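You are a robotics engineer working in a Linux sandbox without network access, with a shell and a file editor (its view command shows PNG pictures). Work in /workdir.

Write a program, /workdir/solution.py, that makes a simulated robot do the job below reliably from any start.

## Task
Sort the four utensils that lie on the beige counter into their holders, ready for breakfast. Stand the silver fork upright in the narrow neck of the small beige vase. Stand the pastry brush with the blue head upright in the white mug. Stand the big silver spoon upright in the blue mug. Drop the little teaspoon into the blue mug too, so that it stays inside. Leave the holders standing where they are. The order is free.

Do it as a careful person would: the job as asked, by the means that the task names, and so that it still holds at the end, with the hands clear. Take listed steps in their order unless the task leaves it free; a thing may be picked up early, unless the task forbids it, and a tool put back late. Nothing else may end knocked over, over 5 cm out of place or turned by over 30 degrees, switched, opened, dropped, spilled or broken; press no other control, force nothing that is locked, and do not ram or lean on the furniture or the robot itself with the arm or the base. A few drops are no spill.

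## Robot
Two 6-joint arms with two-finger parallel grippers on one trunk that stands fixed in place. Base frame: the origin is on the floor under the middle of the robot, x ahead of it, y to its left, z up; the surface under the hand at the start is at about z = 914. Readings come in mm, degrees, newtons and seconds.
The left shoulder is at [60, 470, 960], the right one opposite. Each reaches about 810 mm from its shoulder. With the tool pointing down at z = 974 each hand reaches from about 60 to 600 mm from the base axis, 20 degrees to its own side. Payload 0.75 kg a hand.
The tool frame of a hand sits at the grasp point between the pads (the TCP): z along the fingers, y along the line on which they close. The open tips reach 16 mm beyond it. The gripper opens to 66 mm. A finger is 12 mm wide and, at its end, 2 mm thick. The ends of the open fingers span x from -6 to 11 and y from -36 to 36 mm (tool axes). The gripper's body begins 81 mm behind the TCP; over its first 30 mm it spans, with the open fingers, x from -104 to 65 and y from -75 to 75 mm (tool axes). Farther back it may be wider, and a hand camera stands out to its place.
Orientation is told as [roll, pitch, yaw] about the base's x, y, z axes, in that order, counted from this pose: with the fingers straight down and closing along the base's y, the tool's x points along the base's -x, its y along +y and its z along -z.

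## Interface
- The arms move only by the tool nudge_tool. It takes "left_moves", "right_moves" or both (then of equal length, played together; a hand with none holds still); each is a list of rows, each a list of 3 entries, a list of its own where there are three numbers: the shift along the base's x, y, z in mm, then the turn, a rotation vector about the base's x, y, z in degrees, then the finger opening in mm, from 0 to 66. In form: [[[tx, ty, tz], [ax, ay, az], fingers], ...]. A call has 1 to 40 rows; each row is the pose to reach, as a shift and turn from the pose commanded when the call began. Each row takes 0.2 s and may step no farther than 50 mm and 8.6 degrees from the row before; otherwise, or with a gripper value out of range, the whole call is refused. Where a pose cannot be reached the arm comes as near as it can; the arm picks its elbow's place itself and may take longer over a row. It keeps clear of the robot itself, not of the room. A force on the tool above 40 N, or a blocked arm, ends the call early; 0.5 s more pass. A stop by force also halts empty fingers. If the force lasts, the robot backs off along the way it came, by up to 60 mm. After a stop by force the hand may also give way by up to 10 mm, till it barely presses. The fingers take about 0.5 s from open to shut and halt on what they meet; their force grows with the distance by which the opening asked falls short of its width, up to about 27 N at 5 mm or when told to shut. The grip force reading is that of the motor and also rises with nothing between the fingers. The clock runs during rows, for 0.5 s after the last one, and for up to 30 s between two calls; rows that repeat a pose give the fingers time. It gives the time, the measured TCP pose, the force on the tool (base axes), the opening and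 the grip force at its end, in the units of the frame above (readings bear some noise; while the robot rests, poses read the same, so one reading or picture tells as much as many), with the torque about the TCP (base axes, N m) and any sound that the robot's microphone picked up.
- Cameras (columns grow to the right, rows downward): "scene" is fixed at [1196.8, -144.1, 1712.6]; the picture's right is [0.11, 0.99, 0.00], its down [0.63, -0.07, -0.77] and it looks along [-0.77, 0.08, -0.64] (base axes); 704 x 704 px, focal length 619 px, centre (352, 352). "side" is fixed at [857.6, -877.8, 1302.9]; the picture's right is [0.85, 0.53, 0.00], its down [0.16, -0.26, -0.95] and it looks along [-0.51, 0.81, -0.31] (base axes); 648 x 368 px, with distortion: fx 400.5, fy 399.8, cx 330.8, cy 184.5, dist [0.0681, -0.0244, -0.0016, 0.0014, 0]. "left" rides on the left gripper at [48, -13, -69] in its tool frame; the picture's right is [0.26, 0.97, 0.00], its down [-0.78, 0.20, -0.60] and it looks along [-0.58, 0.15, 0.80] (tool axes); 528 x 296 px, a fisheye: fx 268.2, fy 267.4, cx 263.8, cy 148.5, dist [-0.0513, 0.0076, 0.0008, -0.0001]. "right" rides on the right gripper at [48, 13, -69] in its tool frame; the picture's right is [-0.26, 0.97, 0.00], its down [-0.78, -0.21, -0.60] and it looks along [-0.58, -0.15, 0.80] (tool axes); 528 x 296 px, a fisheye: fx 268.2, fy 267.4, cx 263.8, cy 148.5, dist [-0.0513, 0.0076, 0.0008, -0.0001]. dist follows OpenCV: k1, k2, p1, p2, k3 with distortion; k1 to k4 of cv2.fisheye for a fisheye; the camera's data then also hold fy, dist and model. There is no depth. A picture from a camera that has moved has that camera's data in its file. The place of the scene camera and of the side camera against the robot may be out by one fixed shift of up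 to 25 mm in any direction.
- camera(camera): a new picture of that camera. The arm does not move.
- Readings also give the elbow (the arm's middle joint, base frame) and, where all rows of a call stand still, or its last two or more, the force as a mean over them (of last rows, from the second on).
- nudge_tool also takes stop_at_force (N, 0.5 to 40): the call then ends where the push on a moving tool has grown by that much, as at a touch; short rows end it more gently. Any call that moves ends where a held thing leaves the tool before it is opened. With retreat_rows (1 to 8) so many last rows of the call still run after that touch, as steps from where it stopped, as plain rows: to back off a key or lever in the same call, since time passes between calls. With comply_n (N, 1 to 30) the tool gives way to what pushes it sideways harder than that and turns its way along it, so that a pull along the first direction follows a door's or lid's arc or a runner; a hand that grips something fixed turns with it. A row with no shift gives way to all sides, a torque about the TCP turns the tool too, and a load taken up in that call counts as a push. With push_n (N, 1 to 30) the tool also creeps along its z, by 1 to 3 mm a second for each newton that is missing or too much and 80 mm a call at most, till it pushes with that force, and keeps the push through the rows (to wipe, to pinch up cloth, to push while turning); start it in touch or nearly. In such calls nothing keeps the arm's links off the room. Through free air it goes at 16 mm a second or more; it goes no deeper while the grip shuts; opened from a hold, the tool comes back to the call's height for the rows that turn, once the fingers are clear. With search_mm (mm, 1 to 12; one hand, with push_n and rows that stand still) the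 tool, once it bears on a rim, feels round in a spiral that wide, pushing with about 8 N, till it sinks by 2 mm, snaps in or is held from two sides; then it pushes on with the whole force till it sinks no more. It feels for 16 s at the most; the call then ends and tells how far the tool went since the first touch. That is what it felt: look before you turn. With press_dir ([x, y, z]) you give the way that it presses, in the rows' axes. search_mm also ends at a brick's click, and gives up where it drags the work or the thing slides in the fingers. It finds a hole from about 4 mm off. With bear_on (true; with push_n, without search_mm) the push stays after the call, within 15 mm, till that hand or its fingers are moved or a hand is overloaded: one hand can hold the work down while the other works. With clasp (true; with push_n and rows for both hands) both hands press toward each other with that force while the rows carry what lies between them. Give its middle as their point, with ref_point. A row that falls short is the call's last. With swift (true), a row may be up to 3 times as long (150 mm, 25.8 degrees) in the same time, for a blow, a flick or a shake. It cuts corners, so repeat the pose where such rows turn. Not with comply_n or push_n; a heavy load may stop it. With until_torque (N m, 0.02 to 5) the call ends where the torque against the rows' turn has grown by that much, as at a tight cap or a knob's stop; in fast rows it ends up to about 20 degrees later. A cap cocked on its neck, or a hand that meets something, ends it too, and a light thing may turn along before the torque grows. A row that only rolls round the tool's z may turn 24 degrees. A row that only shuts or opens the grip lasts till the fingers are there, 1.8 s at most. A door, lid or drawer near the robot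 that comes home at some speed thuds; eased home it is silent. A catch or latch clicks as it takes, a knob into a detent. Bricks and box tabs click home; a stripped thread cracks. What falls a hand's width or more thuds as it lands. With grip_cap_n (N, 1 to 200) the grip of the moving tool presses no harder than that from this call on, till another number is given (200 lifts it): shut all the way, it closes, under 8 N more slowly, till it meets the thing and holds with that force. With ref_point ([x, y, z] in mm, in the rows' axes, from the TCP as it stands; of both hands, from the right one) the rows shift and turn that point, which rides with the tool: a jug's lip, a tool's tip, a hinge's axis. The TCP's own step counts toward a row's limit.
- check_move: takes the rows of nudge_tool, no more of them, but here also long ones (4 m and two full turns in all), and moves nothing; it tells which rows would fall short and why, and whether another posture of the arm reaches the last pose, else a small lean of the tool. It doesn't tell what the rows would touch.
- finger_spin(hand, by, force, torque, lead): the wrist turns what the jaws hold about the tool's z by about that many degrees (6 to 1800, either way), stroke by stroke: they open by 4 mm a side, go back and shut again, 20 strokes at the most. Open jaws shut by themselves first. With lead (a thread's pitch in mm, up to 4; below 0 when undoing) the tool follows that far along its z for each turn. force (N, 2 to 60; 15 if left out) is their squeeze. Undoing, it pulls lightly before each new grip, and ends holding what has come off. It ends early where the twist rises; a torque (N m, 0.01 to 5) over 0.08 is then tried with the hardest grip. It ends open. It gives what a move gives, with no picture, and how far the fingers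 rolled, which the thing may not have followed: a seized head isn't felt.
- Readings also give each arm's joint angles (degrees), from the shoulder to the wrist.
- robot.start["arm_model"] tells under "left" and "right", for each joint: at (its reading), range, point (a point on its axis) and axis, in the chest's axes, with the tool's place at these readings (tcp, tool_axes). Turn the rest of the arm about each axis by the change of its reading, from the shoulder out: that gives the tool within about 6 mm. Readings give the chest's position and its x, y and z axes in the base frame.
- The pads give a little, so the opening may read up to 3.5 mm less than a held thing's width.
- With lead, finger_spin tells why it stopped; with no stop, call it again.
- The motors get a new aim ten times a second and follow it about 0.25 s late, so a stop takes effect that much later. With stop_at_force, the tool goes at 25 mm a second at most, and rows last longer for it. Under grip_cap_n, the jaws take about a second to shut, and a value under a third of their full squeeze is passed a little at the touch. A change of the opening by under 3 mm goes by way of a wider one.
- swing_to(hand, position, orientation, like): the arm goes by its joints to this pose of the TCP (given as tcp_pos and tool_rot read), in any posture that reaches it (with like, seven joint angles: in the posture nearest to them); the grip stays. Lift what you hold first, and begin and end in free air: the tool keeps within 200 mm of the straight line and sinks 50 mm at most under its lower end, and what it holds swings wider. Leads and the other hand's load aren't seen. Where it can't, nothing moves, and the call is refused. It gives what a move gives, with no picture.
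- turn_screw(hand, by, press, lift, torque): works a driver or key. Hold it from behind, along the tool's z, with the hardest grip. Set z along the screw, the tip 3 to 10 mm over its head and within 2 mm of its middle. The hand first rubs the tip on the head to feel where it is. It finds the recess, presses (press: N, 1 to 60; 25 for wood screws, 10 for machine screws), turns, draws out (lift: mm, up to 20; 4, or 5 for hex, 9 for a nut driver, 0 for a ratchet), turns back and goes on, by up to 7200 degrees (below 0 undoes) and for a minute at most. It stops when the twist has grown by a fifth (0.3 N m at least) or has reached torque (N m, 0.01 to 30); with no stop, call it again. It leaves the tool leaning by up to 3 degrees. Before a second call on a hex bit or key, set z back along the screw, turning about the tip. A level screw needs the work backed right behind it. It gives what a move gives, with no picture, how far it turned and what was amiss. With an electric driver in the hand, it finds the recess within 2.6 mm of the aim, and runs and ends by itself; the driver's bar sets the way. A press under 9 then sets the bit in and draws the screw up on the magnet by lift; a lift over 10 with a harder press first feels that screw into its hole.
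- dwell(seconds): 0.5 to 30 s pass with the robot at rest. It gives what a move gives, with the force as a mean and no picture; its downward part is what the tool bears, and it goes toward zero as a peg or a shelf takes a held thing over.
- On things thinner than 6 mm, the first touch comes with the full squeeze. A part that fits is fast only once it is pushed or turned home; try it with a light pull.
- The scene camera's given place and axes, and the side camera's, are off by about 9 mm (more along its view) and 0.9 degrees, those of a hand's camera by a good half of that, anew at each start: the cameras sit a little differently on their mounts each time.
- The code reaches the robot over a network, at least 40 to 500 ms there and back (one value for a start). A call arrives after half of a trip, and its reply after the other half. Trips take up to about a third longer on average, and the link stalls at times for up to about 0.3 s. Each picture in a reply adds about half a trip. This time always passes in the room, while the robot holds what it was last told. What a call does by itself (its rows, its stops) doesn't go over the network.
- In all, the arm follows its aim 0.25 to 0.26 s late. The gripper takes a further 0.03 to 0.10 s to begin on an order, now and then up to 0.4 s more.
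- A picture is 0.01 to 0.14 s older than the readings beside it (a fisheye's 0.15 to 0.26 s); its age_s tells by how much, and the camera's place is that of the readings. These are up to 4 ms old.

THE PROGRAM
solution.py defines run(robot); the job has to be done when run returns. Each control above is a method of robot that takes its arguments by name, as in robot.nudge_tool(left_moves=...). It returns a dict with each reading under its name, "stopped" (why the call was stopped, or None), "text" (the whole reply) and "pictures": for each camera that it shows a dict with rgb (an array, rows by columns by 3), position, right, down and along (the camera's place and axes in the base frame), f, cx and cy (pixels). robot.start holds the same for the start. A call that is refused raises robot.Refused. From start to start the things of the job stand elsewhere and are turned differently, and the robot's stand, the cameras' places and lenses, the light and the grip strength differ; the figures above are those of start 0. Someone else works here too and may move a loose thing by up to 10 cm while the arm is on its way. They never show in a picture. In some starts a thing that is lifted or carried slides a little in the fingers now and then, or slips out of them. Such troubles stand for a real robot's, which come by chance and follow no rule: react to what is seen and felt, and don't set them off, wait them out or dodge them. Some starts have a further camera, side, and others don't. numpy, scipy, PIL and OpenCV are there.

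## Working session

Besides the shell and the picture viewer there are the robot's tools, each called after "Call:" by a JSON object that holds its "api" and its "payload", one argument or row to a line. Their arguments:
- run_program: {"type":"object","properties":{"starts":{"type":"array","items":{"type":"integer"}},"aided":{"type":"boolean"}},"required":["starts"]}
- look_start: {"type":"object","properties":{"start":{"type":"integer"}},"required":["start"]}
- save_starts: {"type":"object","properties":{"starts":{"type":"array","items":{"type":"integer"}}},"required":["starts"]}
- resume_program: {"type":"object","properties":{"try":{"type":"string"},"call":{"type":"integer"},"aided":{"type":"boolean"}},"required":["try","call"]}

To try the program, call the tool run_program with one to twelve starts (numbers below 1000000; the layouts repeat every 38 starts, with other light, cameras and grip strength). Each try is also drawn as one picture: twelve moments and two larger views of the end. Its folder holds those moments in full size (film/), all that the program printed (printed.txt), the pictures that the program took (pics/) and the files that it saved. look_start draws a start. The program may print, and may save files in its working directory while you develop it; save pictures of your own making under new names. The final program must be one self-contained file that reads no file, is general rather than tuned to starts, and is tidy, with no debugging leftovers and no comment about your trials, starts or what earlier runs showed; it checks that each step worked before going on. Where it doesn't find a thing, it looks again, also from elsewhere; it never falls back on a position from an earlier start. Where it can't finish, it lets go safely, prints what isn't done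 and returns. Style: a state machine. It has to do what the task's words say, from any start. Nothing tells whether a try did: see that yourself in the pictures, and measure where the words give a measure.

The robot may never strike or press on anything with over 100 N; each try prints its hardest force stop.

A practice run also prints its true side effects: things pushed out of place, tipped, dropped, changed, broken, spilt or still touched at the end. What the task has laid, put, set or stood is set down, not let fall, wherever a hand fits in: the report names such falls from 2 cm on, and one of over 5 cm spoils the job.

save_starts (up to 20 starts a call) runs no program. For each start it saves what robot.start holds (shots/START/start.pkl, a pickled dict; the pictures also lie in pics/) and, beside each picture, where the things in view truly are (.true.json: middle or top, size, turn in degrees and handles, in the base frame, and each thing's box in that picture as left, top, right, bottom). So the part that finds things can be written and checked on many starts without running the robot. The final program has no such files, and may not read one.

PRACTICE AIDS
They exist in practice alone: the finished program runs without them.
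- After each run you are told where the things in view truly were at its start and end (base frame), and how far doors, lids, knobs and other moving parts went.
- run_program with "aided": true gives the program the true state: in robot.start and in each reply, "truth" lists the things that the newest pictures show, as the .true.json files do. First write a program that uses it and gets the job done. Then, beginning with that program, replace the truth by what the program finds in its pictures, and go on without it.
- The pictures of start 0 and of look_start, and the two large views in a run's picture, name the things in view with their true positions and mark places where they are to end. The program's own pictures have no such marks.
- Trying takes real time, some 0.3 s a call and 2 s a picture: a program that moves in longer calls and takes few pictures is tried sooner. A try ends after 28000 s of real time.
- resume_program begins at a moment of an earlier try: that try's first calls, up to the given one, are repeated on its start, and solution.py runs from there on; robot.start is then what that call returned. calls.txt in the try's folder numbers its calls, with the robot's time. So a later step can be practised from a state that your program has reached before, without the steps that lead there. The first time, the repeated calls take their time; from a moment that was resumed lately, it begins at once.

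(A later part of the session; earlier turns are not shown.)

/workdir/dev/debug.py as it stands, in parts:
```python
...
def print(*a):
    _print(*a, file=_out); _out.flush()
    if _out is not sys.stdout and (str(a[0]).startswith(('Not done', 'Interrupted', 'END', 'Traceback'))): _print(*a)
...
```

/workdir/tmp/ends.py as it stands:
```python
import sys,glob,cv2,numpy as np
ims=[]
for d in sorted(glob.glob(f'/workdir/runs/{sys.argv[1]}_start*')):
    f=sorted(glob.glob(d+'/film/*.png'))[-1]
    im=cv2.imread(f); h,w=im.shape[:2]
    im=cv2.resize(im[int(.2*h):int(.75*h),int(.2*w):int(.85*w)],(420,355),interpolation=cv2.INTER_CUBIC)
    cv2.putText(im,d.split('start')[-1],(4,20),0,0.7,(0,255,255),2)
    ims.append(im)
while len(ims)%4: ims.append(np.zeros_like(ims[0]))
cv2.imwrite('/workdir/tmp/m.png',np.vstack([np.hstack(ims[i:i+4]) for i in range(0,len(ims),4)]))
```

View /workdir/tmp/m.png

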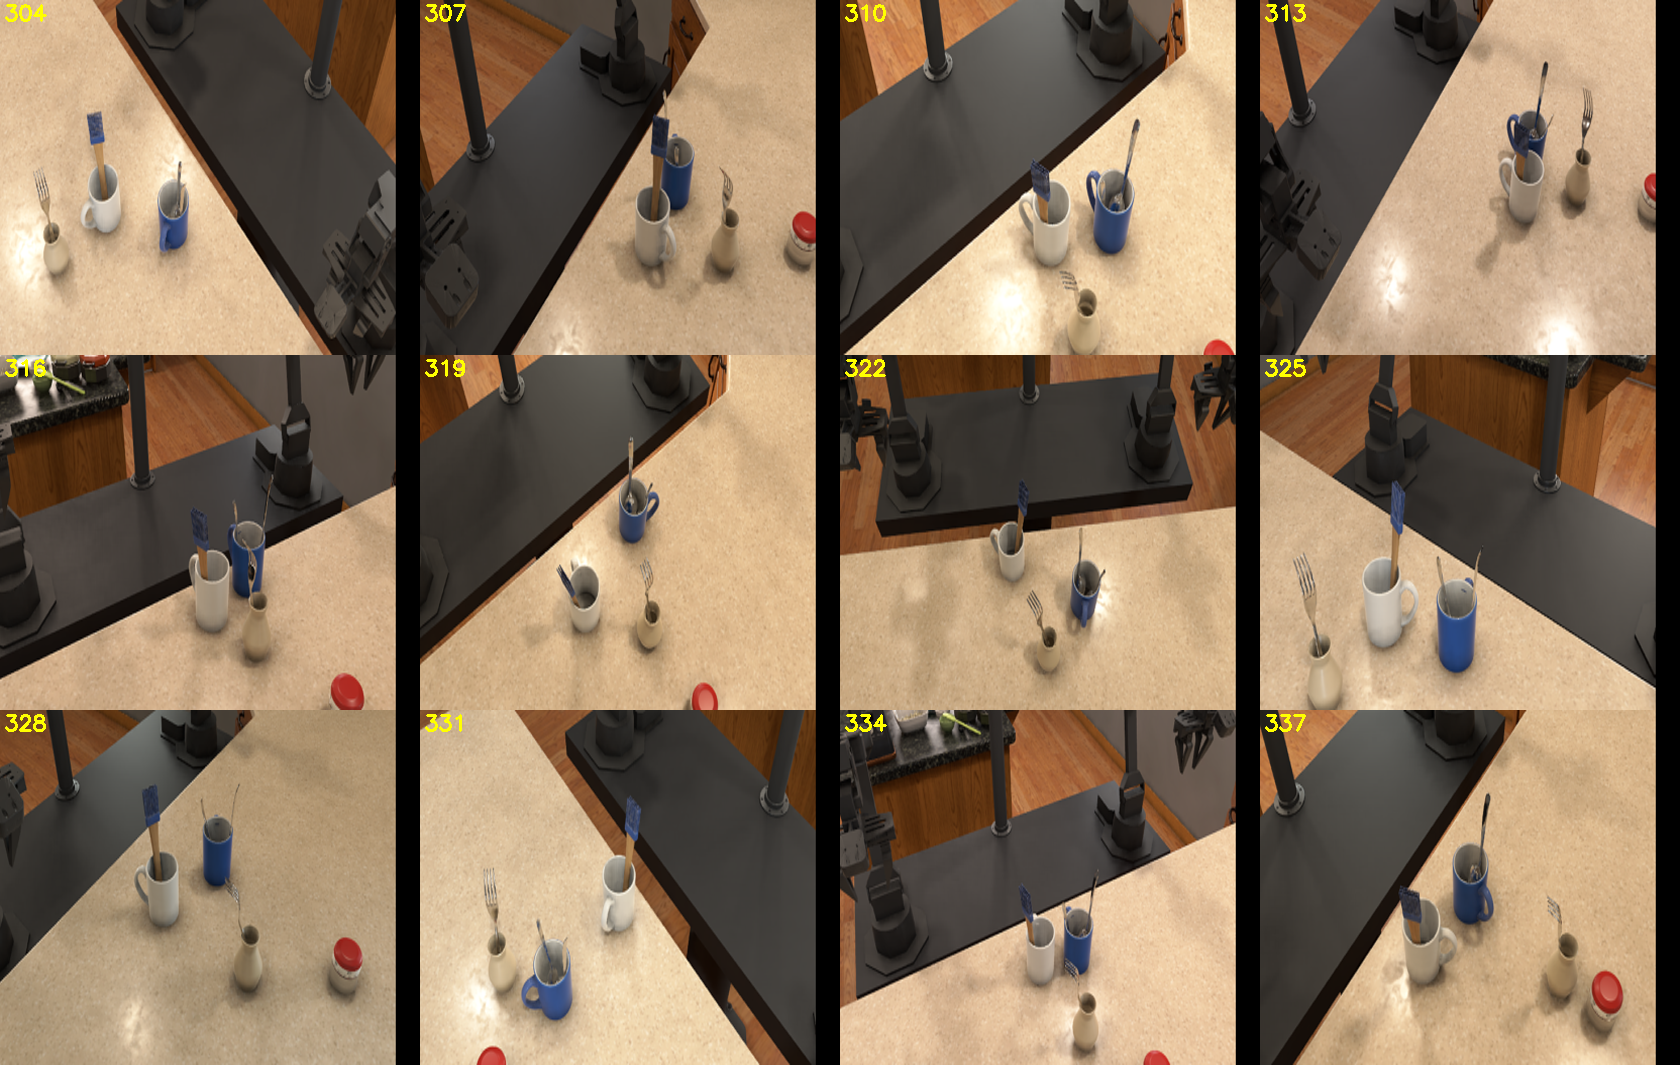

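Call:
{"api": "run_program", "payload": {
  "starts": [305,308,311,314,317,320,323,326,329,332,335,338]
}}

```text
start 305: the program ran to its end; ended at 503 s after 220 calls; force stops 0; side effects: none; picture: runs/027_start305/film.png
truly, at the start (base frame, mm): spoon middle [450.0, 253.0, 923.0], turned 0.0 degrees; mug middle [435.0, 164.0, 961.0], turned 11.0 degrees; fork middle [441.0, -253.0, 925.0], turned -153.0 degrees; small vase middle [613.0, 125.0, 959.0], turned -29.0 degrees; pastry brush middle [574.0, -80.0, 920.0], turned 170.0 degrees; mug middle [328.0, -65.0, 961.0], turned -73.0 degrees; teaspoon middle [496.0, 446.0, 921.0], turned -27.0 degrees
truly, at the end (base frame, mm): spoon middle [410.0, 189.0, 1013.0], turned -85.0 degrees; mug middle [435.0, 164.0, 961.0], turned 11.0 degrees; fork middle [620.0, 107.0, 1012.0], turned -67.0 degrees; small vase middle [613.0, 125.0, 959.0], turned -29.0 degrees; pastry brush middle [309.0, -19.0, 1024.0], turned 115.0 degrees; mug middle [328.0, -65.0, 961.0], turned -73.0 degrees; teaspoon middle [442.0, 156.0, 987.0], turned -163.0 degrees; cutlery drawer middle [486.0, 472.0, 751.0], slid to 0.0 (shut 0.0, open 380.0); towel drawer middle [486.0, -543.0, 751.0], slid to 0.0 (shut 0.0, open 380.0)
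truly, parts that move: dial turns from 0 (shut) to 355 (open) degrees: 0 at the start, 0 to 0 on the way, 0 at the end; utensil drawer slides from 0 (shut) to 380 (open) mm: 0 at the start, 0 to 0 on the way, 0 at the end; cutlery drawer slides from 0 (shut) to 380 (open) mm: 0 at the start, 0 to 0 on the way, 0 at the end; towel drawer slides from 0 (shut) to 380 (open) mm: 0 at the start, 0 to 0 on the way, 0 at the end
Interrupted in recover: stopped in row 1 (left hand): the held thing left the tool; the commanded pose is now the measured one

start 308: the program ran to its end; ended at 432 s after 195 calls; force stops 0; side effects: none; picture: runs/027_start308/film.png
truly, at the start (base frame, mm): spoon middle [459.0, 200.0, 923.0], turned -17.0 degrees; mug middle [512.0, 80.0, 961.0], turned 0.0 degrees; fork middle [496.0, -272.0, 925.0], turned -35.0 degrees; small vase middle [666.0, 62.0, 959.0], turned 153.0 degrees; pastry brush middle [550.0, -149.0, 920.0], turned 5.0 degrees; mug middle [521.0, -38.0, 961.0], turned -90.0 degrees; teaspoon middle [537.0, 372.0, 921.0], turned 104.0 degrees
truly, at the end (base frame, mm): spoon middle [490.0, 110.0, 1013.0], turned -83.0 degrees; mug middle [512.0, 80.0, 961.0], turned 0.0 degrees; fork middle [658.0, 76.0, 1009.0], turned 118.0 degrees; small vase middle [666.0, 62.0, 959.0], turned 153.0 degrees; pastry brush middle [488.0, -14.0, 1023.0], turned 169.0 degrees; mug middle [521.0, -38.0, 961.0], turned -90.0 degrees; teaspoon middle [516.0, 68.0, 986.0], turned 174.0 degrees
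truly, parts that move: dial turns from 0 (shut) to 355 (open) degrees: 0 at the start, 0 to 0 on the way, 0 at the end; cutlery drawer slides from 0 (shut) to 380 (open) mm: 0 at the start, 0 to 0 on the way, 0 at the end; utensil drawer slides from 0 (shut) to 380 (open) mm: 0 at the start, 0 to 0 on the way, 0 at the end

start 311: the program ran to its end; ended at 462 s after 207 calls; force stops 0; side effects: none; picture: runs/027_start311/film.png
truly, at the start (base frame, mm): spoon middle [550.0, 225.0, 923.0], turned -12.0 degrees; mug middle [354.0, 120.0, 961.0], turned -79.0 degrees; fork middle [568.0, -263.0, 925.0], turned 119.0 degrees; small vase middle [670.0, 125.0, 959.0], turned -18.0 degrees; pastry brush middle [470.0, -66.0, 920.0], turned 90.0 degrees; mug middle [342.0, -28.0, 961.0], turned 164.0 degrees; teaspoon middle [399.0, 316.0, 921.0], turned -77.0 degrees; towel drawer middle [486.0, -493.0, 751.0], slid to 0.0 (shut 0.0, open 380.0)
truly, at the end (base frame, mm): spoon middle [350.0, 168.0, 1013.0], turned -87.0 degrees; mug middle [354.0, 120.0, 961.0], turned -79.0 degrees; fork middle [681.0, 110.0, 1009.0], turned -70.0 degrees; small vase middle [670.0, 125.0, 959.0], turned -18.0 degrees; pastry brush middle [334.0, -13.0, 1024.0], turned 144.0 degrees; mug middle [342.0, -28.0, 961.0], turned 164.0 degrees; teaspoon middle [359.0, 114.0, 989.0], turned 109.0 degrees; towel drawer middle [486.0, -493.0, 751.0], slid to 0.0 (shut 0.0, open 380.0); cutlery drawer middle [486.0, 522.0, 751.0], slid to 0.0 (shut 0.0, open 380.0)
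truly, parts that move: towel drawer slides from 0 (shut) to 380 (open) mm: 0 at the start, 0 to 0 on the way, 0 at the end; dial turns from 0 (shut) to 355 (open) degrees: 0 at the start, 0 to 0 on the way, 0 at the end; utensil drawer slides from 0 (shut) to 380 (open) mm: 0 at the start, 0 to 0 on the way, 0 at the end; cutlery drawer slides from 0 (shut) to 380 (open) mm: 0 at the start, 0 to 0 on the way, 0 at the end

start 314: the program ran to its end; ended at 433 s after 189 calls; force stops 0; side effects: none; picture: runs/027_start314/film.png
truly, at the start (base frame, mm): spoon middle [450.0, 104.0, 923.0], turned 0.0 degrees; mug middle [537.0, -55.0, 961.0], turned -144.0 degrees; fork middle [566.0, -305.0, 925.0], turned 76.0 degrees; small vase middle [670.0, -155.0, 959.0], turned 165.0 degrees; pastry brush middle [371.0, -228.0, 920.0], turned -166.0 degrees; mug middle [313.0, -120.0, 961.0], turned -170.0 degrees; teaspoon middle [395.0, 207.0, 921.0], turned 26.0 degrees
truly, at the end (base frame, mm): spoon middle [547.0, -15.0, 1013.0], turned -82.0 degrees; mug middle [537.0, -55.0, 961.0], turned -144.0 degrees; fork middle [664.0, -173.0, 1008.0], turned -110.0 degrees; small vase middle [670.0, -155.0, 959.0], turned 166.0 degrees; pastry brush middle [334.0, -150.0, 1023.0], turned -89.0 degrees; mug middle [313.0, -120.0, 961.0], turned -170.0 degrees; teaspoon middle [545.0, -70.0, 989.0], turned 53.0 degrees; towel drawer middle [486.0, -493.0, 751.0], slid to 0.0 (shut 0.0, open 380.0); cutlery drawer middle [486.0, 522.0, 751.0], slid to 0.0 (shut 0.0, open 380.0)
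truly, parts that move: dial turns from 0 (shut) to 355 (open) degrees: 0 at the start, 0 to 0 on the way, 0 at the end; utensil drawer slides from 0 (shut) to 380 (open) mm: 0 at the start, 0 to 0 on the way, 0 at the end; towel drawer slides from 0 (shut) to 380 (open) mm: 0 at the start, 0 to 0 on the way, 0 at the end; cutlery drawer slides from 0 (shut) to 380 (open) mm: 0 at the start, 0 to 0 on the way, 0 at the end

start 317: the program ran to its end; ended at 475 s after 193 calls; force stops 0; side effects: none; picture: runs/027_start317/film.png
truly, at the start (base frame, mm): spoon middle [597.0, 236.0, 923.0], turned 146.0 degrees; mug middle [440.0, 83.0, 961.0], turned -177.0 degrees; fork middle [533.0, -224.0, 925.0], turned -24.0 degrees; small vase middle [630.0, 22.0, 959.0], turned 117.0 degrees; pastry brush middle [558.0, -94.0, 920.0], turned -163.0 degrees; mug middle [378.0, -76.0, 961.0], turned 119.0 degrees; teaspoon middle [349.0, 418.0, 921.0], turned -99.0 degrees
truly, at the end (base frame, mm): spoon middle [483.0, 100.0, 1014.0], turned -158.0 degrees; mug middle [440.0, 83.0, 961.0], turned -177.0 degrees; fork middle [623.0, 5.0, 1009.0], turned -120.0 degrees; small vase middle [630.0, 22.0, 959.0], turned 117.0 degrees; pastry brush middle [404.0, -121.0, 1023.0], turned -60.0 degrees; mug middle [378.0, -76.0, 961.0], turned 119.0 degrees; teaspoon middle [433.0, 73.0, 988.0], turned 18.0 degrees; cutlery drawer middle [486.0, 422.0, 751.0], slid to 0.0 (shut 0.0, open 380.0)
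truly, parts that move: dial turns from 0 (shut) to 355 (open) degrees: 0 at the start, 0 to 0 on the way, 0 at the end; cutlery drawer slides from 0 (shut) to 380 (open) mm: 0 at the start, 0 to 0 on the way, 0 at the end

start 320: the program ran to its end; ended at 621 s after 249 calls; force stops 0; side effects: none; picture: runs/027_start320/film.png
truly, at the start (base frame, mm): spoon middle [476.0, 75.0, 923.0], turned -163.0 degrees; mug middle [462.0, -25.0, 961.0], turned 180.0 degrees; fork middle [435.0, -424.0, 925.0], turned 176.0 degrees; small vase middle [609.0, -128.0, 959.0], turned 176.0 degrees; pastry brush middle [410.0, -258.0, 920.0], turned 11.0 degrees; mug middle [497.0, -134.0, 961.0], turned 172.0 degrees; teaspoon middle [508.0, 244.0, 921.0], turned 87.0 degrees
truly, at the end (base frame, mm): spoon middle [480.0, 5.0, 1013.0], turned -92.0 degrees; mug middle [462.0, -25.0, 961.0], turned 180.0 degrees; fork middle [606.0, -147.0, 1008.0], turned -98.0 degrees; small vase middle [609.0, -128.0, 959.0], turned 175.0 degrees; pastry brush middle [526.0, -106.0, 1024.0], turned 71.0 degrees; mug middle [497.0, -134.0, 961.0], turned 173.0 degrees; teaspoon middle [501.0, -38.0, 986.0], turned 167.0 degrees
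truly, parts that move: dial turns from 0 (shut) to 355 (open) degrees: 0 at the start, 0 to 0 on the way, 0 at the end; utensil drawer slides from 0 (shut) to 380 (open) mm: 0 at the start, 0 to 0 on the way, 0 at the end; cutlery drawer slides from 0 (shut) to 380 (open) mm: 0 at the start, 0 to 0 on the way, 0 at the end

start 323: the program ran to its end; ended at 424 s after 181 calls; force stops 0; side effects: none; picture: runs/027_start323/film.png
truly, at the start (base frame, mm): spoon middle [496.0, 261.0, 923.0], turned 1.0 degrees; mug middle [513.0, 26.0, 961.0], turned -25.0 degrees; fork middle [453.0, -400.0, 925.0], turned -72.0 degrees; small vase middle [645.0, -69.0, 959.0], turned -123.0 degrees; pastry brush middle [372.0, -196.0, 920.0], turned -172.0 degrees; mug middle [361.0, -86.0, 961.0], turned -15.0 degrees; teaspoon middle [321.0, 285.0, 921.0], turned 102.0 degrees
truly, at the end (base frame, mm): spoon middle [502.0, 64.0, 1014.0], turned -94.0 degrees; mug middle [513.0, 26.0, 961.0], turned -25.0 degrees; fork middle [641.0, -87.0, 1008.0], turned -105.0 degrees; small vase middle [645.0, -69.0, 959.0], turned -123.0 degrees; pastry brush middle [344.0, -114.0, 1023.0], turned -85.0 degrees; mug middle [361.0, -86.0, 961.0], turned -15.0 degrees; teaspoon middle [519.0, 21.0, 987.0], turned -179.0 degrees
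truly, parts that move: dial turns from 0 (shut) to 355 (open) degrees: 0 at the start, 0 to 0 on the way, 0 at the end; utensil drawer slides from 0 (shut) to 380 (open) mm: 0 at the start, 0 to 0 on the way, 0 at the end; cutlery drawer slides from 0 (shut) to 380 (open) mm: 0 at the start, 0 to 0 on the way, 0 at the end

start 326: the program ran to its end; ended at 379 s after 177 calls; force stops 0; side effects: none; picture: runs/027_start326/film.png
truly, at the start (base frame, mm): spoon middle [507.0, 164.0, 923.0], turned 73.0 degrees; mug middle [320.0, -14.0, 961.0], turned 178.0 degrees; fork middle [379.0, -404.0, 925.0], turned -41.0 degrees; small vase middle [467.0, -10.0, 959.0], turned 174.0 degrees; pastry brush middle [361.0, -201.0, 920.0], turned 169.0 degrees; mug middle [348.0, -110.0, 961.0], turned 180.0 degrees; teaspoon middle [393.0, 243.0, 921.0], turned 51.0 degrees
truly, at the end (base frame, mm): spoon middle [351.0, 12.0, 1013.0], turned -126.0 degrees; mug middle [320.0, -14.0, 961.0], turned 178.0 degrees; fork middle [472.0, -28.0, 1008.0], turned -77.0 degrees; small vase middle [467.0, -10.0, 959.0], turned 174.0 degrees; pastry brush middle [362.0, -79.0, 1024.0], turned 94.0 degrees; mug middle [348.0, -110.0, 961.0], turned 180.0 degrees; teaspoon middle [356.0, -23.0, 982.0], turned -162.0 degrees; cutlery drawer middle [486.0, 422.0, 751.0], slid to 0.0 (shut 0.0, open 380.0)
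truly, parts that move: dial turns from 0 (shut) to 355 (open) degrees: 0 at the start, 0 to 0 on the way, 0 at the end; utensil drawer slides from 0 (shut) to 380 (open) mm: 0 at the start, 0 to 0 on the way, 0 at the end; cutlery drawer slides from 0 (shut) to 380 (open) mm: 0 at the start, 0 to 0 on the way, 0 at the end

start 329: the program ran to its end; ended at 420 s after 178 calls; force stops 0; side effects: none; picture: runs/027_start329/film.png
truly, at the start (base frame, mm): spoon middle [461.0, 217.0, 923.0], turned -43.0 degrees; mug middle [291.0, 153.0, 961.0], turned -86.0 degrees; fork middle [386.0, -167.0, 925.0], turned -148.0 degrees; small vase middle [613.0, -2.0, 959.0], turned 140.0 degrees; pastry brush middle [440.0, -60.0, 920.0], turned -4.0 degrees; mug middle [473.0, 54.0, 961.0], turned -39.0 degrees; teaspoon middle [476.0, 422.0, 921.0], turned -73.0 degrees
truly, at the end (base frame, mm): spoon middle [307.0, 195.0, 1014.0], turned -105.0 degrees; mug middle [291.0, 153.0, 961.0], turned -86.0 degrees; fork middle [603.0, -18.0, 1008.0], turned -122.0 degrees; small vase middle [613.0, -2.0, 959.0], turned 140.0 degrees; pastry brush middle [430.0, 50.0, 1024.0], turned -152.0 degrees; mug middle [473.0, 54.0, 961.0], turned -39.0 degrees; teaspoon middle [282.0, 147.0, 988.0], turned 56.0 degrees
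truly, parts that move: dial turns from 0 (shut) to 355 (open) degrees: 0 at the start, 0 to 0 on the way, 0 at the end; cutlery drawer slides from 0 (shut) to 380 (open) mm: 0 at the start, 0 to 0 on the way, 0 at the end; utensil drawer slides from 0 (shut) to 380 (open) mm: 0 at the start, 0 to 0 on the way, 0 at the end

start 332: the program ran to its end; ended at 457 s after 195 calls; force stops 0; side effects: none; picture: runs/027_start332/film.png
truly, at the start (base frame, mm): spoon middle [471.0, 180.0, 923.0], turned 81.0 degrees; mug middle [454.0, 10.0, 961.0], turned 180.0 degrees; fork middle [555.0, -350.0, 925.0], turned 125.0 degrees; small vase middle [624.0, 40.0, 959.0], turned 46.0 degrees; pastry brush middle [492.0, -220.0, 920.0], turned 0.0 degrees; mug middle [454.0, -116.0, 961.0], turned 140.0 degrees; teaspoon middle [395.0, 304.0, 921.0], turned 86.0 degrees
truly, at the end (base frame, mm): spoon middle [482.0, 38.0, 1013.0], turned -109.0 degrees; mug middle [454.0, 10.0, 961.0], turned 180.0 degrees; fork middle [616.0, 23.0, 1008.0], turned -118.0 degrees; small vase middle [624.0, 40.0, 959.0], turned 46.0 degrees; pastry brush middle [463.0, -96.0, 1024.0], turned 101.0 degrees; mug middle [454.0, -116.0, 961.0], turned 140.0 degrees; teaspoon middle [467.0, -16.0, 989.0], turned 67.0 degrees; cutlery drawer middle [486.0, 422.0, 751.0], slid to 0.0 (shut 0.0, open 380.0)
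truly, parts that move: dial turns from 0 (shut) to 355 (open) degrees: 0 at the start, 0 to 0 on the way, 0 at the end; cutlery drawer slides from 0 (shut) to 380 (open) mm: 0 at the start, 0 to 0 on the way, 0 at the end

start 335: the program ran to its end; ended at 416 s after 187 calls; force stops 0; side effects: none; picture: runs/027_start335/film.png
truly, at the start (base frame, mm): spoon middle [599.0, 188.0, 923.0], turned 12.0 degrees; mug middle [462.0, 76.0, 961.0], turned 180.0 degrees; fork middle [457.0, -322.0, 925.0], turned -123.0 degrees; small vase middle [579.0, -4.0, 959.0], turned -33.0 degrees; pastry brush middle [374.0, -115.0, 920.0], turned -106.0 degrees; mug middle [474.0, -50.0, 961.0], turned -92.0 degrees; teaspoon middle [531.0, 325.0, 921.0], turned -8.0 degrees
truly, at the end (base frame, mm): spoon middle [491.0, 104.0, 1013.0], turned -112.0 degrees; mug middle [462.0, 76.0, 961.0], turned -180.0 degrees; fork middle [570.0, -20.0, 1009.0], turned -124.0 degrees; small vase middle [579.0, -4.0, 959.0], turned -33.0 degrees; pastry brush middle [506.0, -29.0, 1023.0], turned 10.0 degrees; mug middle [474.0, -50.0, 961.0], turned -92.0 degrees; teaspoon middle [455.0, 64.0, 988.0], turned 23.0 degrees
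truly, parts that move: dial turns from 0 (shut) to 355 (open) degrees: 0 at the start, 0 to 0 on the way, 0 at the end; cutlery drawer slides from 0 (shut) to 380 (open) mm: 0 at the start, 0 to 0 on the way, 0 at the end; utensil drawer slides from 0 (shut) to 380 (open) mm: 0 at the start, 0 to 0 on the way, 0 at the end

start 338: the program ran to its end; ended at 629 s after 253 calls; force stops 0; side effects: none; picture: runs/027_start338/film.png
truly, at the start (base frame, mm): spoon middle [608.0, 269.0, 923.0], turned 8.0 degrees; mug middle [428.0, 176.0, 961.0], turned -159.0 degrees; fork middle [509.0, -262.0, 925.0], turned -121.0 degrees; small vase middle [667.0, 71.0, 959.0], turned 101.0 degrees; pastry brush middle [620.0, -97.0, 920.0], turned 98.0 degrees; mug middle [473.0, 39.0, 961.0], turned -144.0 degrees; teaspoon middle [675.0, 390.0, 921.0], turned 141.0 degrees; towel drawer middle [436.0, -443.0, 751.0], slid to 0.0 (shut 0.0, open 380.0)
truly, at the end (base frame, mm): spoon middle [453.0, 211.0, 1013.0], turned -101.0 degrees; mug middle [428.0, 176.0, 961.0], turned -159.0 degrees; fork middle [660.0, 86.0, 1010.0], turned 116.0 degrees; small vase middle [667.0, 71.0, 959.0], turned 101.0 degrees; pastry brush middle [458.0, 60.0, 1023.0], turned 162.0 degrees; mug middle [474.0, 38.0, 961.0], turned -144.0 degrees; teaspoon middle [423.0, 163.0, 989.0], turned 33.0 degrees
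truly, parts that move: towel drawer slides from 0 (shut) to 380 (open) mm: 0 at the start, 0 to 0 on the way, 0 at the end; dial turns from 0 (shut) to 355 (open) degrees: 0 at the start, 0 to 0 on the way, 0 at the end
```

```bash
cd /workdir; cmp solution.py tmp/final_024.py && cmp solution.py runs/027_start305/solution.py && echo same; for d in runs/024_* runs/027_*; do echo "$d: $(cat $d/printed.txt | cut -c1-110 | tr '\n' '|')"; done; python tmp/ends.py 027
```

```text
same
runs/024_start304: 
runs/024_start307: Interrupted in grasp: stopped in row 8 (right hand): the held thing left the tool; the commanded pose is now t|
runs/024_start310: 
runs/024_start313: 
runs/024_start316: Interrupted in grasp: stopped in row 1 (right hand): the held thing left the tool; the commanded pose is now t|
runs/024_start319: 
runs/024_start322: 
runs/024_start325: 
runs/024_start328: Interrupted in grasp: stopped in row 1 (right hand): the held thing left the tool; the commanded pose is now t|Interrupted in aim: stopped in row 3 (right hand): the force on the tool passed its limit at 40 N (the reading|Interrupted in aim: stopped in row 3 (right hand): the force on the tool passed its limit at 40 N (the reading|Interrupted in aim: stopped in row 3 (right hand): the force on the tool passed its limit at 40 N (the reading|
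runs/024_start331: Interrupted in hand_over: a short move would swing the arm|
runs/024_start334: 
runs/024_start337: 
runs/027_start305: Interrupted in recover: stopped in row 1 (left hand): the held thing left the tool; the commanded pose is now |
runs/027_start308: 
runs/027_start311: 
runs/027_start314: 
runs/027_start317: 
runs/027_start320: 
runs/027_start323: 
runs/027_start326: 
runs/027_start329: 
runs/027_start332: 
runs/027_start335: 
runs/027_start338: 
```

View /workdir/tmp/m.png

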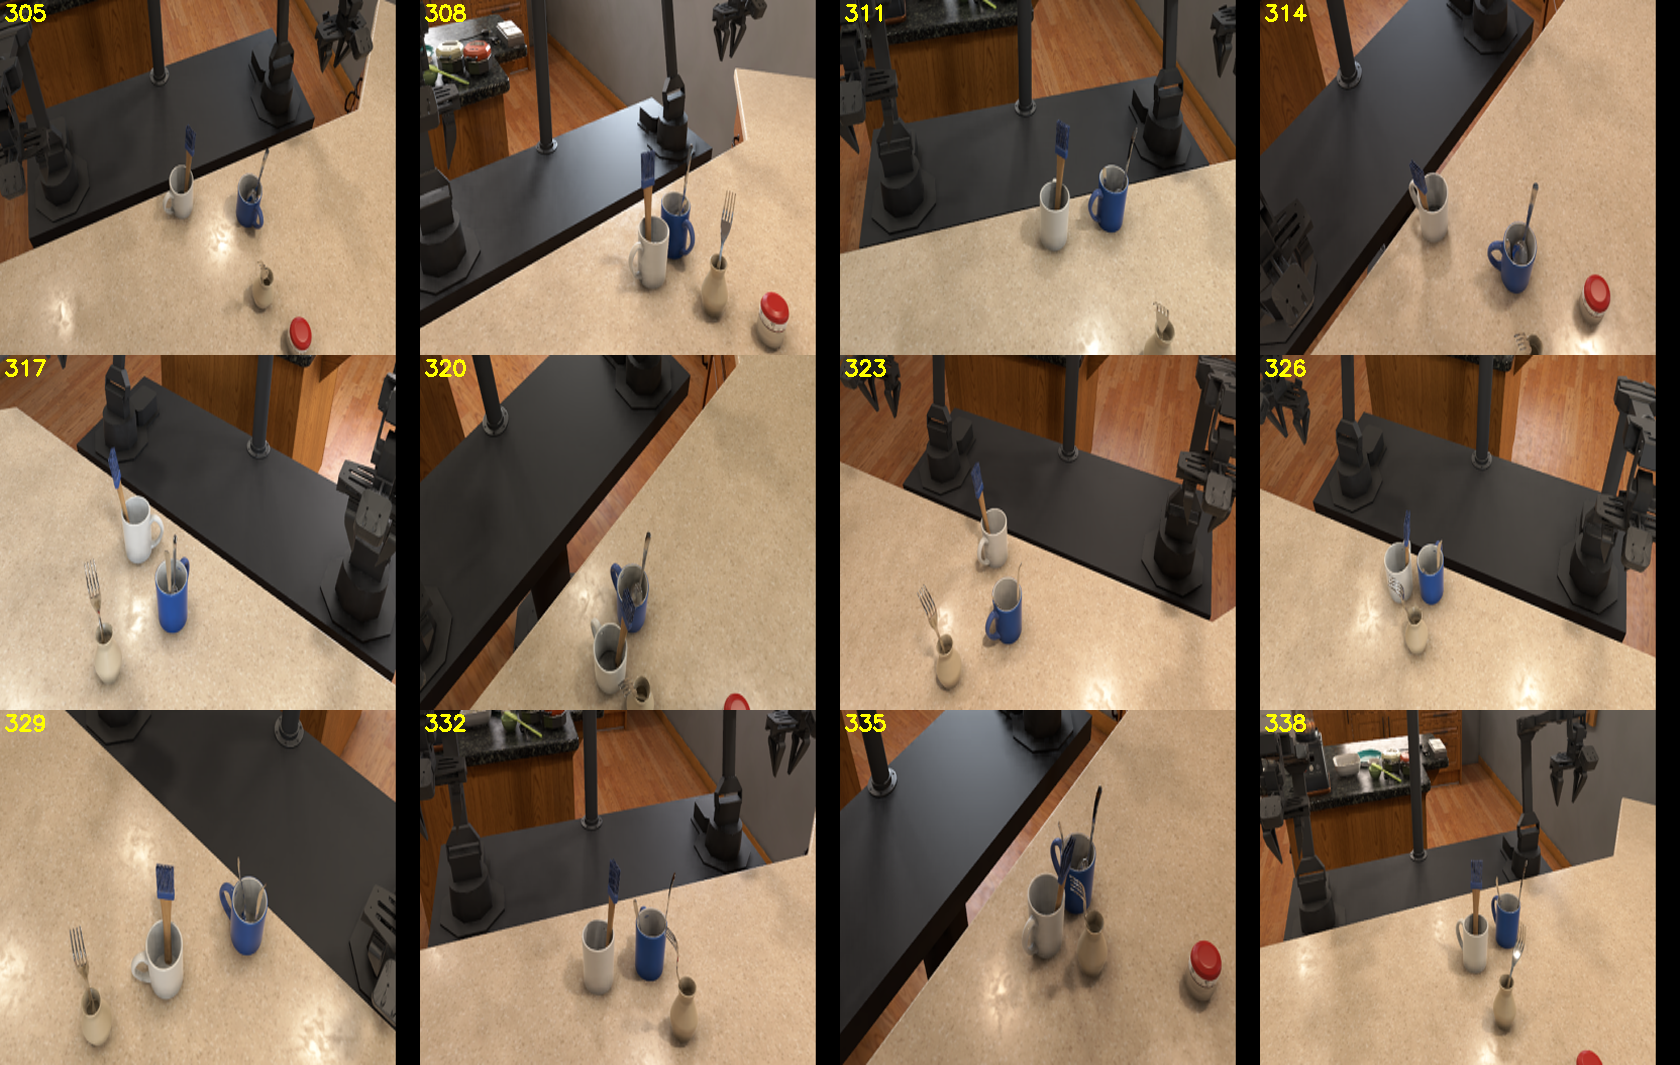

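View /workdir/runs/027_start305/film.png

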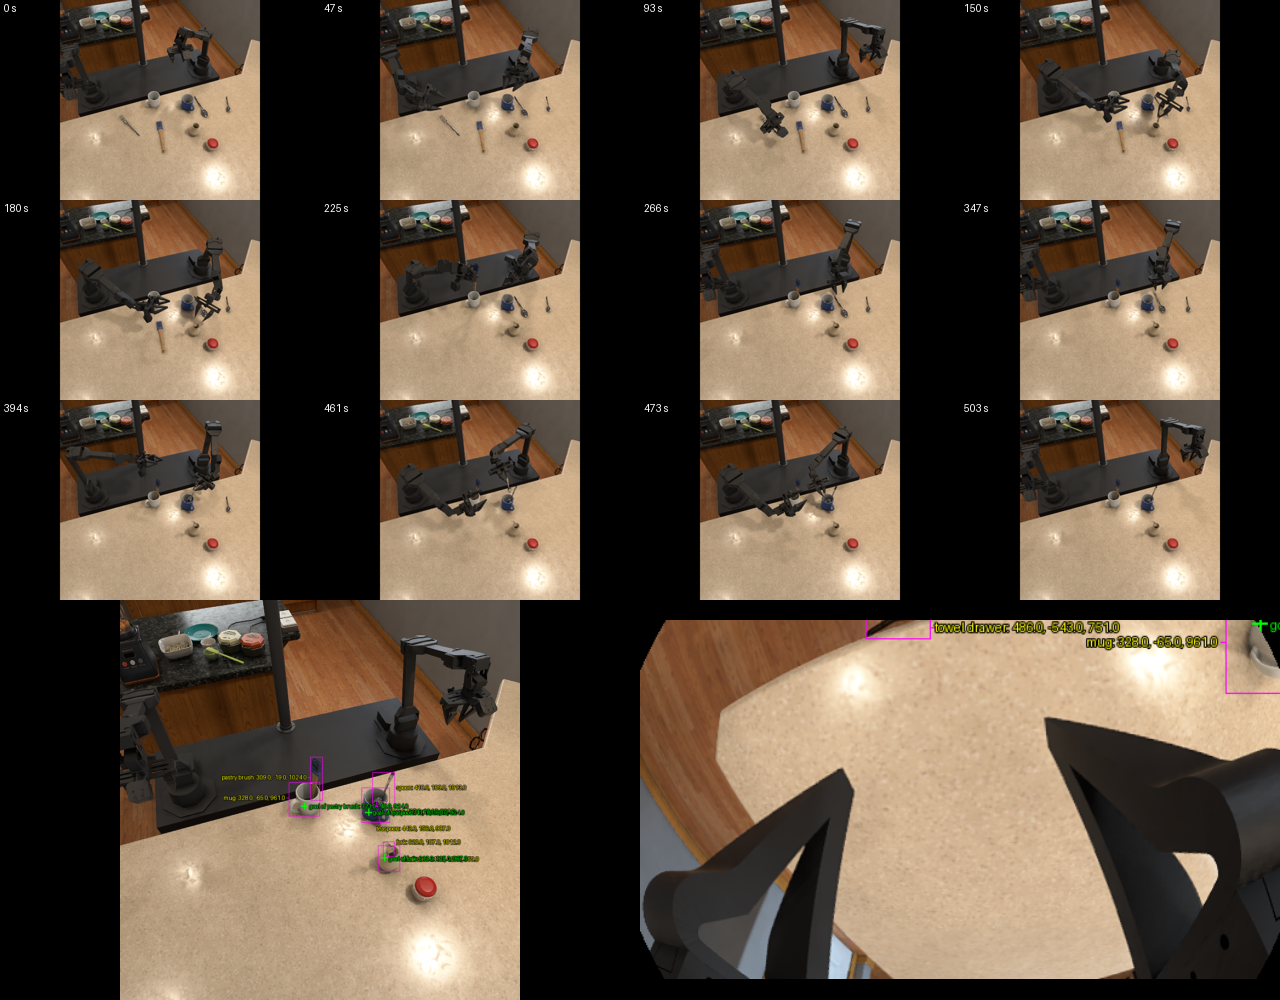

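View /workdir/runs/027_start320/film.png

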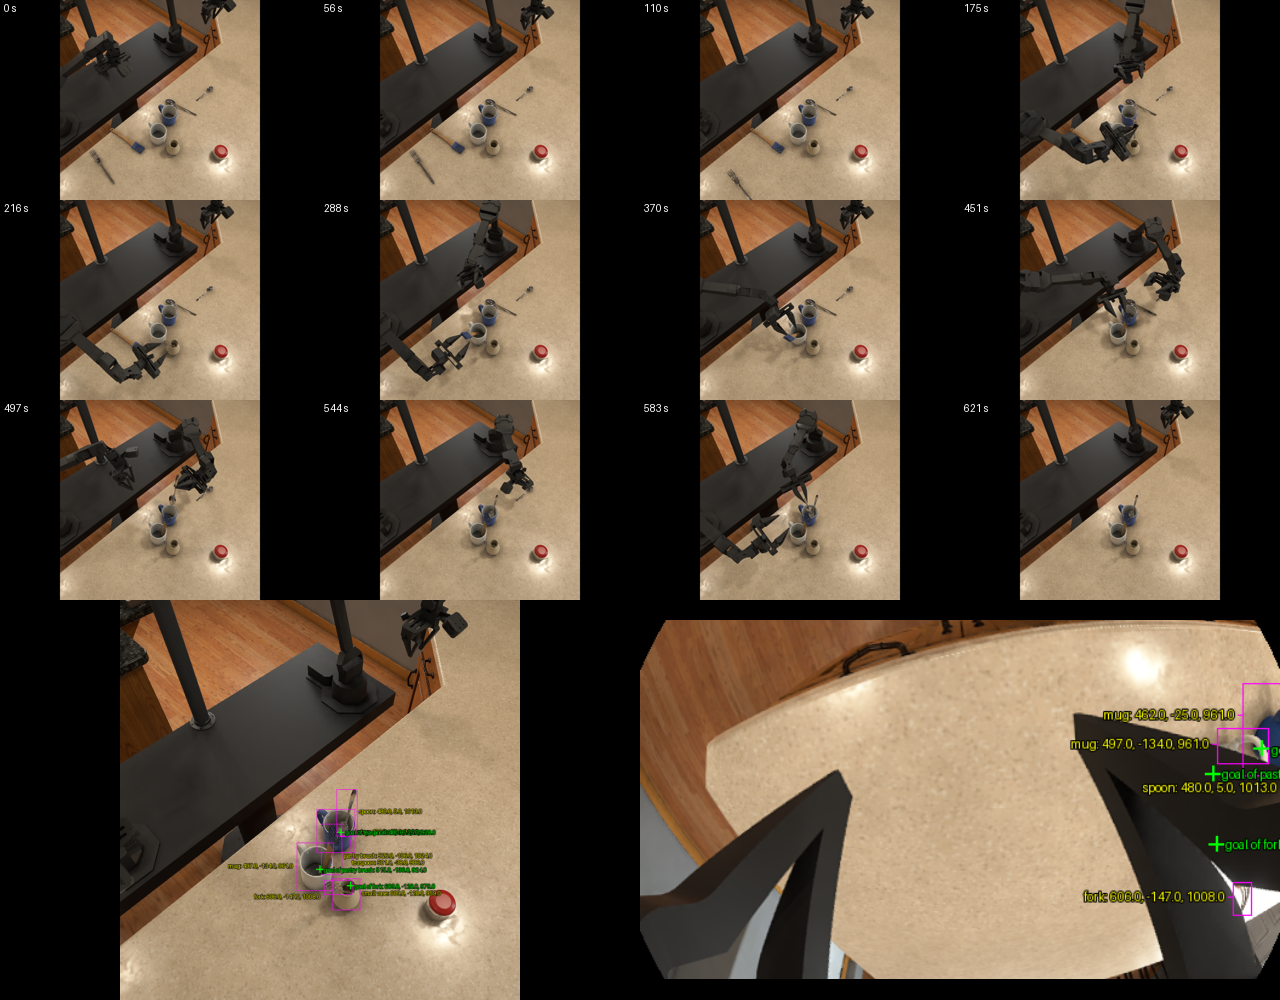

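View /workdir/runs/027_start338/film.png

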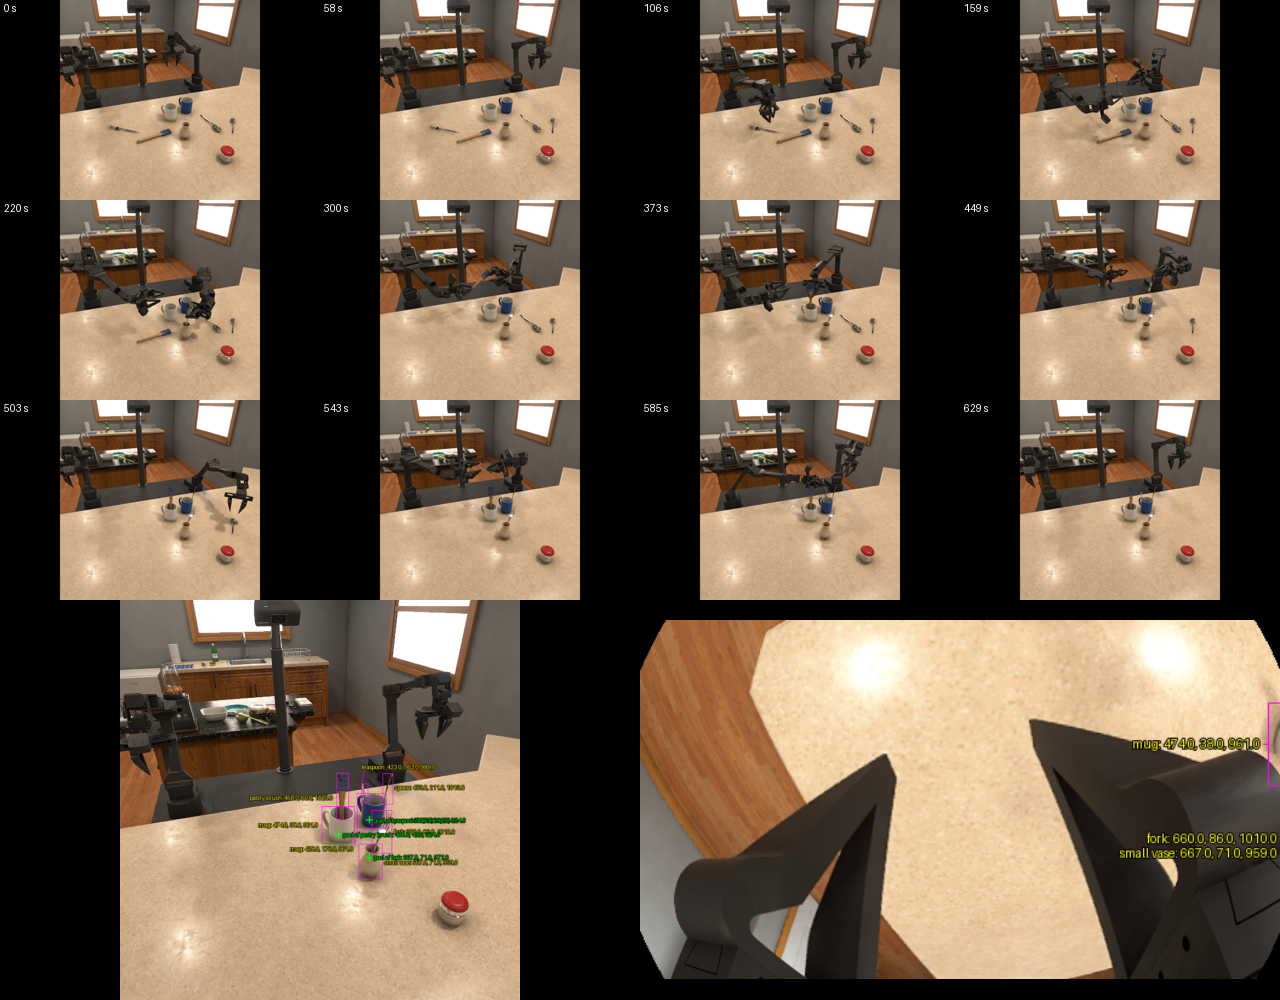

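```bash
cd /workdir; ls runs/027_start320/pics | grep png | tr '\n' ' '; echo; grep -n camera runs/027_start320/calls.txt | awk '{print $2}' | tr '\n' ' '; python - <<'E'
import glob,cv2,numpy as np
fs=sorted(glob.glob('/workdir/runs/027_start320/pics/*_scene.png'))
print(len(fs))
ims=[]
for f in fs[6:30]:
    im=cv2.imread(f); im=cv2.resize(im[250:600,150:550],(280,245),interpolation=cv2.INTER_AREA)
    cv2.putText(im,f.split('/')[-1][:3],(4,16),0,0.5,(0,255,255),1); ims.append(im)
while len(ims)%6: ims.append(np.zeros_like(ims[0]))
cv2.imwrite('/workdir/tmp/m.png',np.vstack([np.hstack(ims[i:i+6]) for i in range(0,len(ims),6)]))
E
```

```text
000_left.png 000_right.png 000_scene.png 000_side.png 004_left.png 005_right.png 009_left.png 010_right.png 016_left.png 017_right.png 021_left.png 022_right.png 025_left.png 026_right.png 029_scene.png 032_scene.png 033_right.png 036_scene.png 039_left.png 041_left.png 045_right.png 048_right.png 053_scene.png 054_right.png 056_scene.png 057_right.png 070_scene.png 071_left.png 074_scene.png 075_left.png 079_scene.png 080_left.png 089_scene.png 090_left.png 091_right.png 096_scene.png 097_right.png 099_scene.png 100_right.png 113_scene.png 114_left.png 117_scene.png 118_left.png 121_scene.png 122_left.png 130_scene.png 131_left.png 132_right.png 139_scene.png 140_left.png 141_right.png 144_scene.png 145_right.png 151_scene.png 152_left.png 153_right.png 156_scene.png 157_right.png 167_scene.png 168_left.png 174_scene.png 175_left.png 180_scene.png 181_left.png 185_scene.png 186_left.png 194_scene.png 195_left.png 196_right.png 199_scene.png 200_left.png 202_scene.png 203_left.png 212_scene.png 213_right.png 216_scene.png 217_right.png 222_scene.png 223_right.png 231_scene.png 232_left.png 233_right.png 236_scene.png 237_left.png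 239_scene.png 240_left.png 249_scene.png 250_right.png 253_scene.png 254_right.png 258_scene.png 259_right.png 267_scene.png 268_left.png 269_right.png 272_scene.png 273_left.png 274_right.png 
9.3 9.5 20.4 20.6 34.5 34.7 45.5 45.8 49.1 49.3 55.9 88.9 89.2 95.4 100.8 104.0 115.8 120.8 140.7 141.0 145.9 146.2 174.8 175.1 181.5 181.7 189.2 189.4 203.1 203.3 203.5 224.1 224.4 230.5 230.8 260.5 260.7 266.9 267.1 273.6 273.8 287.6 287.9 288.1 324.6 324.8 325.0 336.1 336.4 360.2 360.4 360.6 370.4 370.6 395.0 395.2 417.7 418.0 428.0 428.2 436.8 437.1 451.3 451.6 451.8 467.7 467.9 473.1 473.3 497.2 497.5 503.9 504.1 513.1 513.4 526.8 527.0 527.2 544.3 544.5 549.9 550.2 577.4 577.8 583.4 583.6 590.5 590.8 603.1 603.4 603.6 620.1 620.3 620.5 38
```

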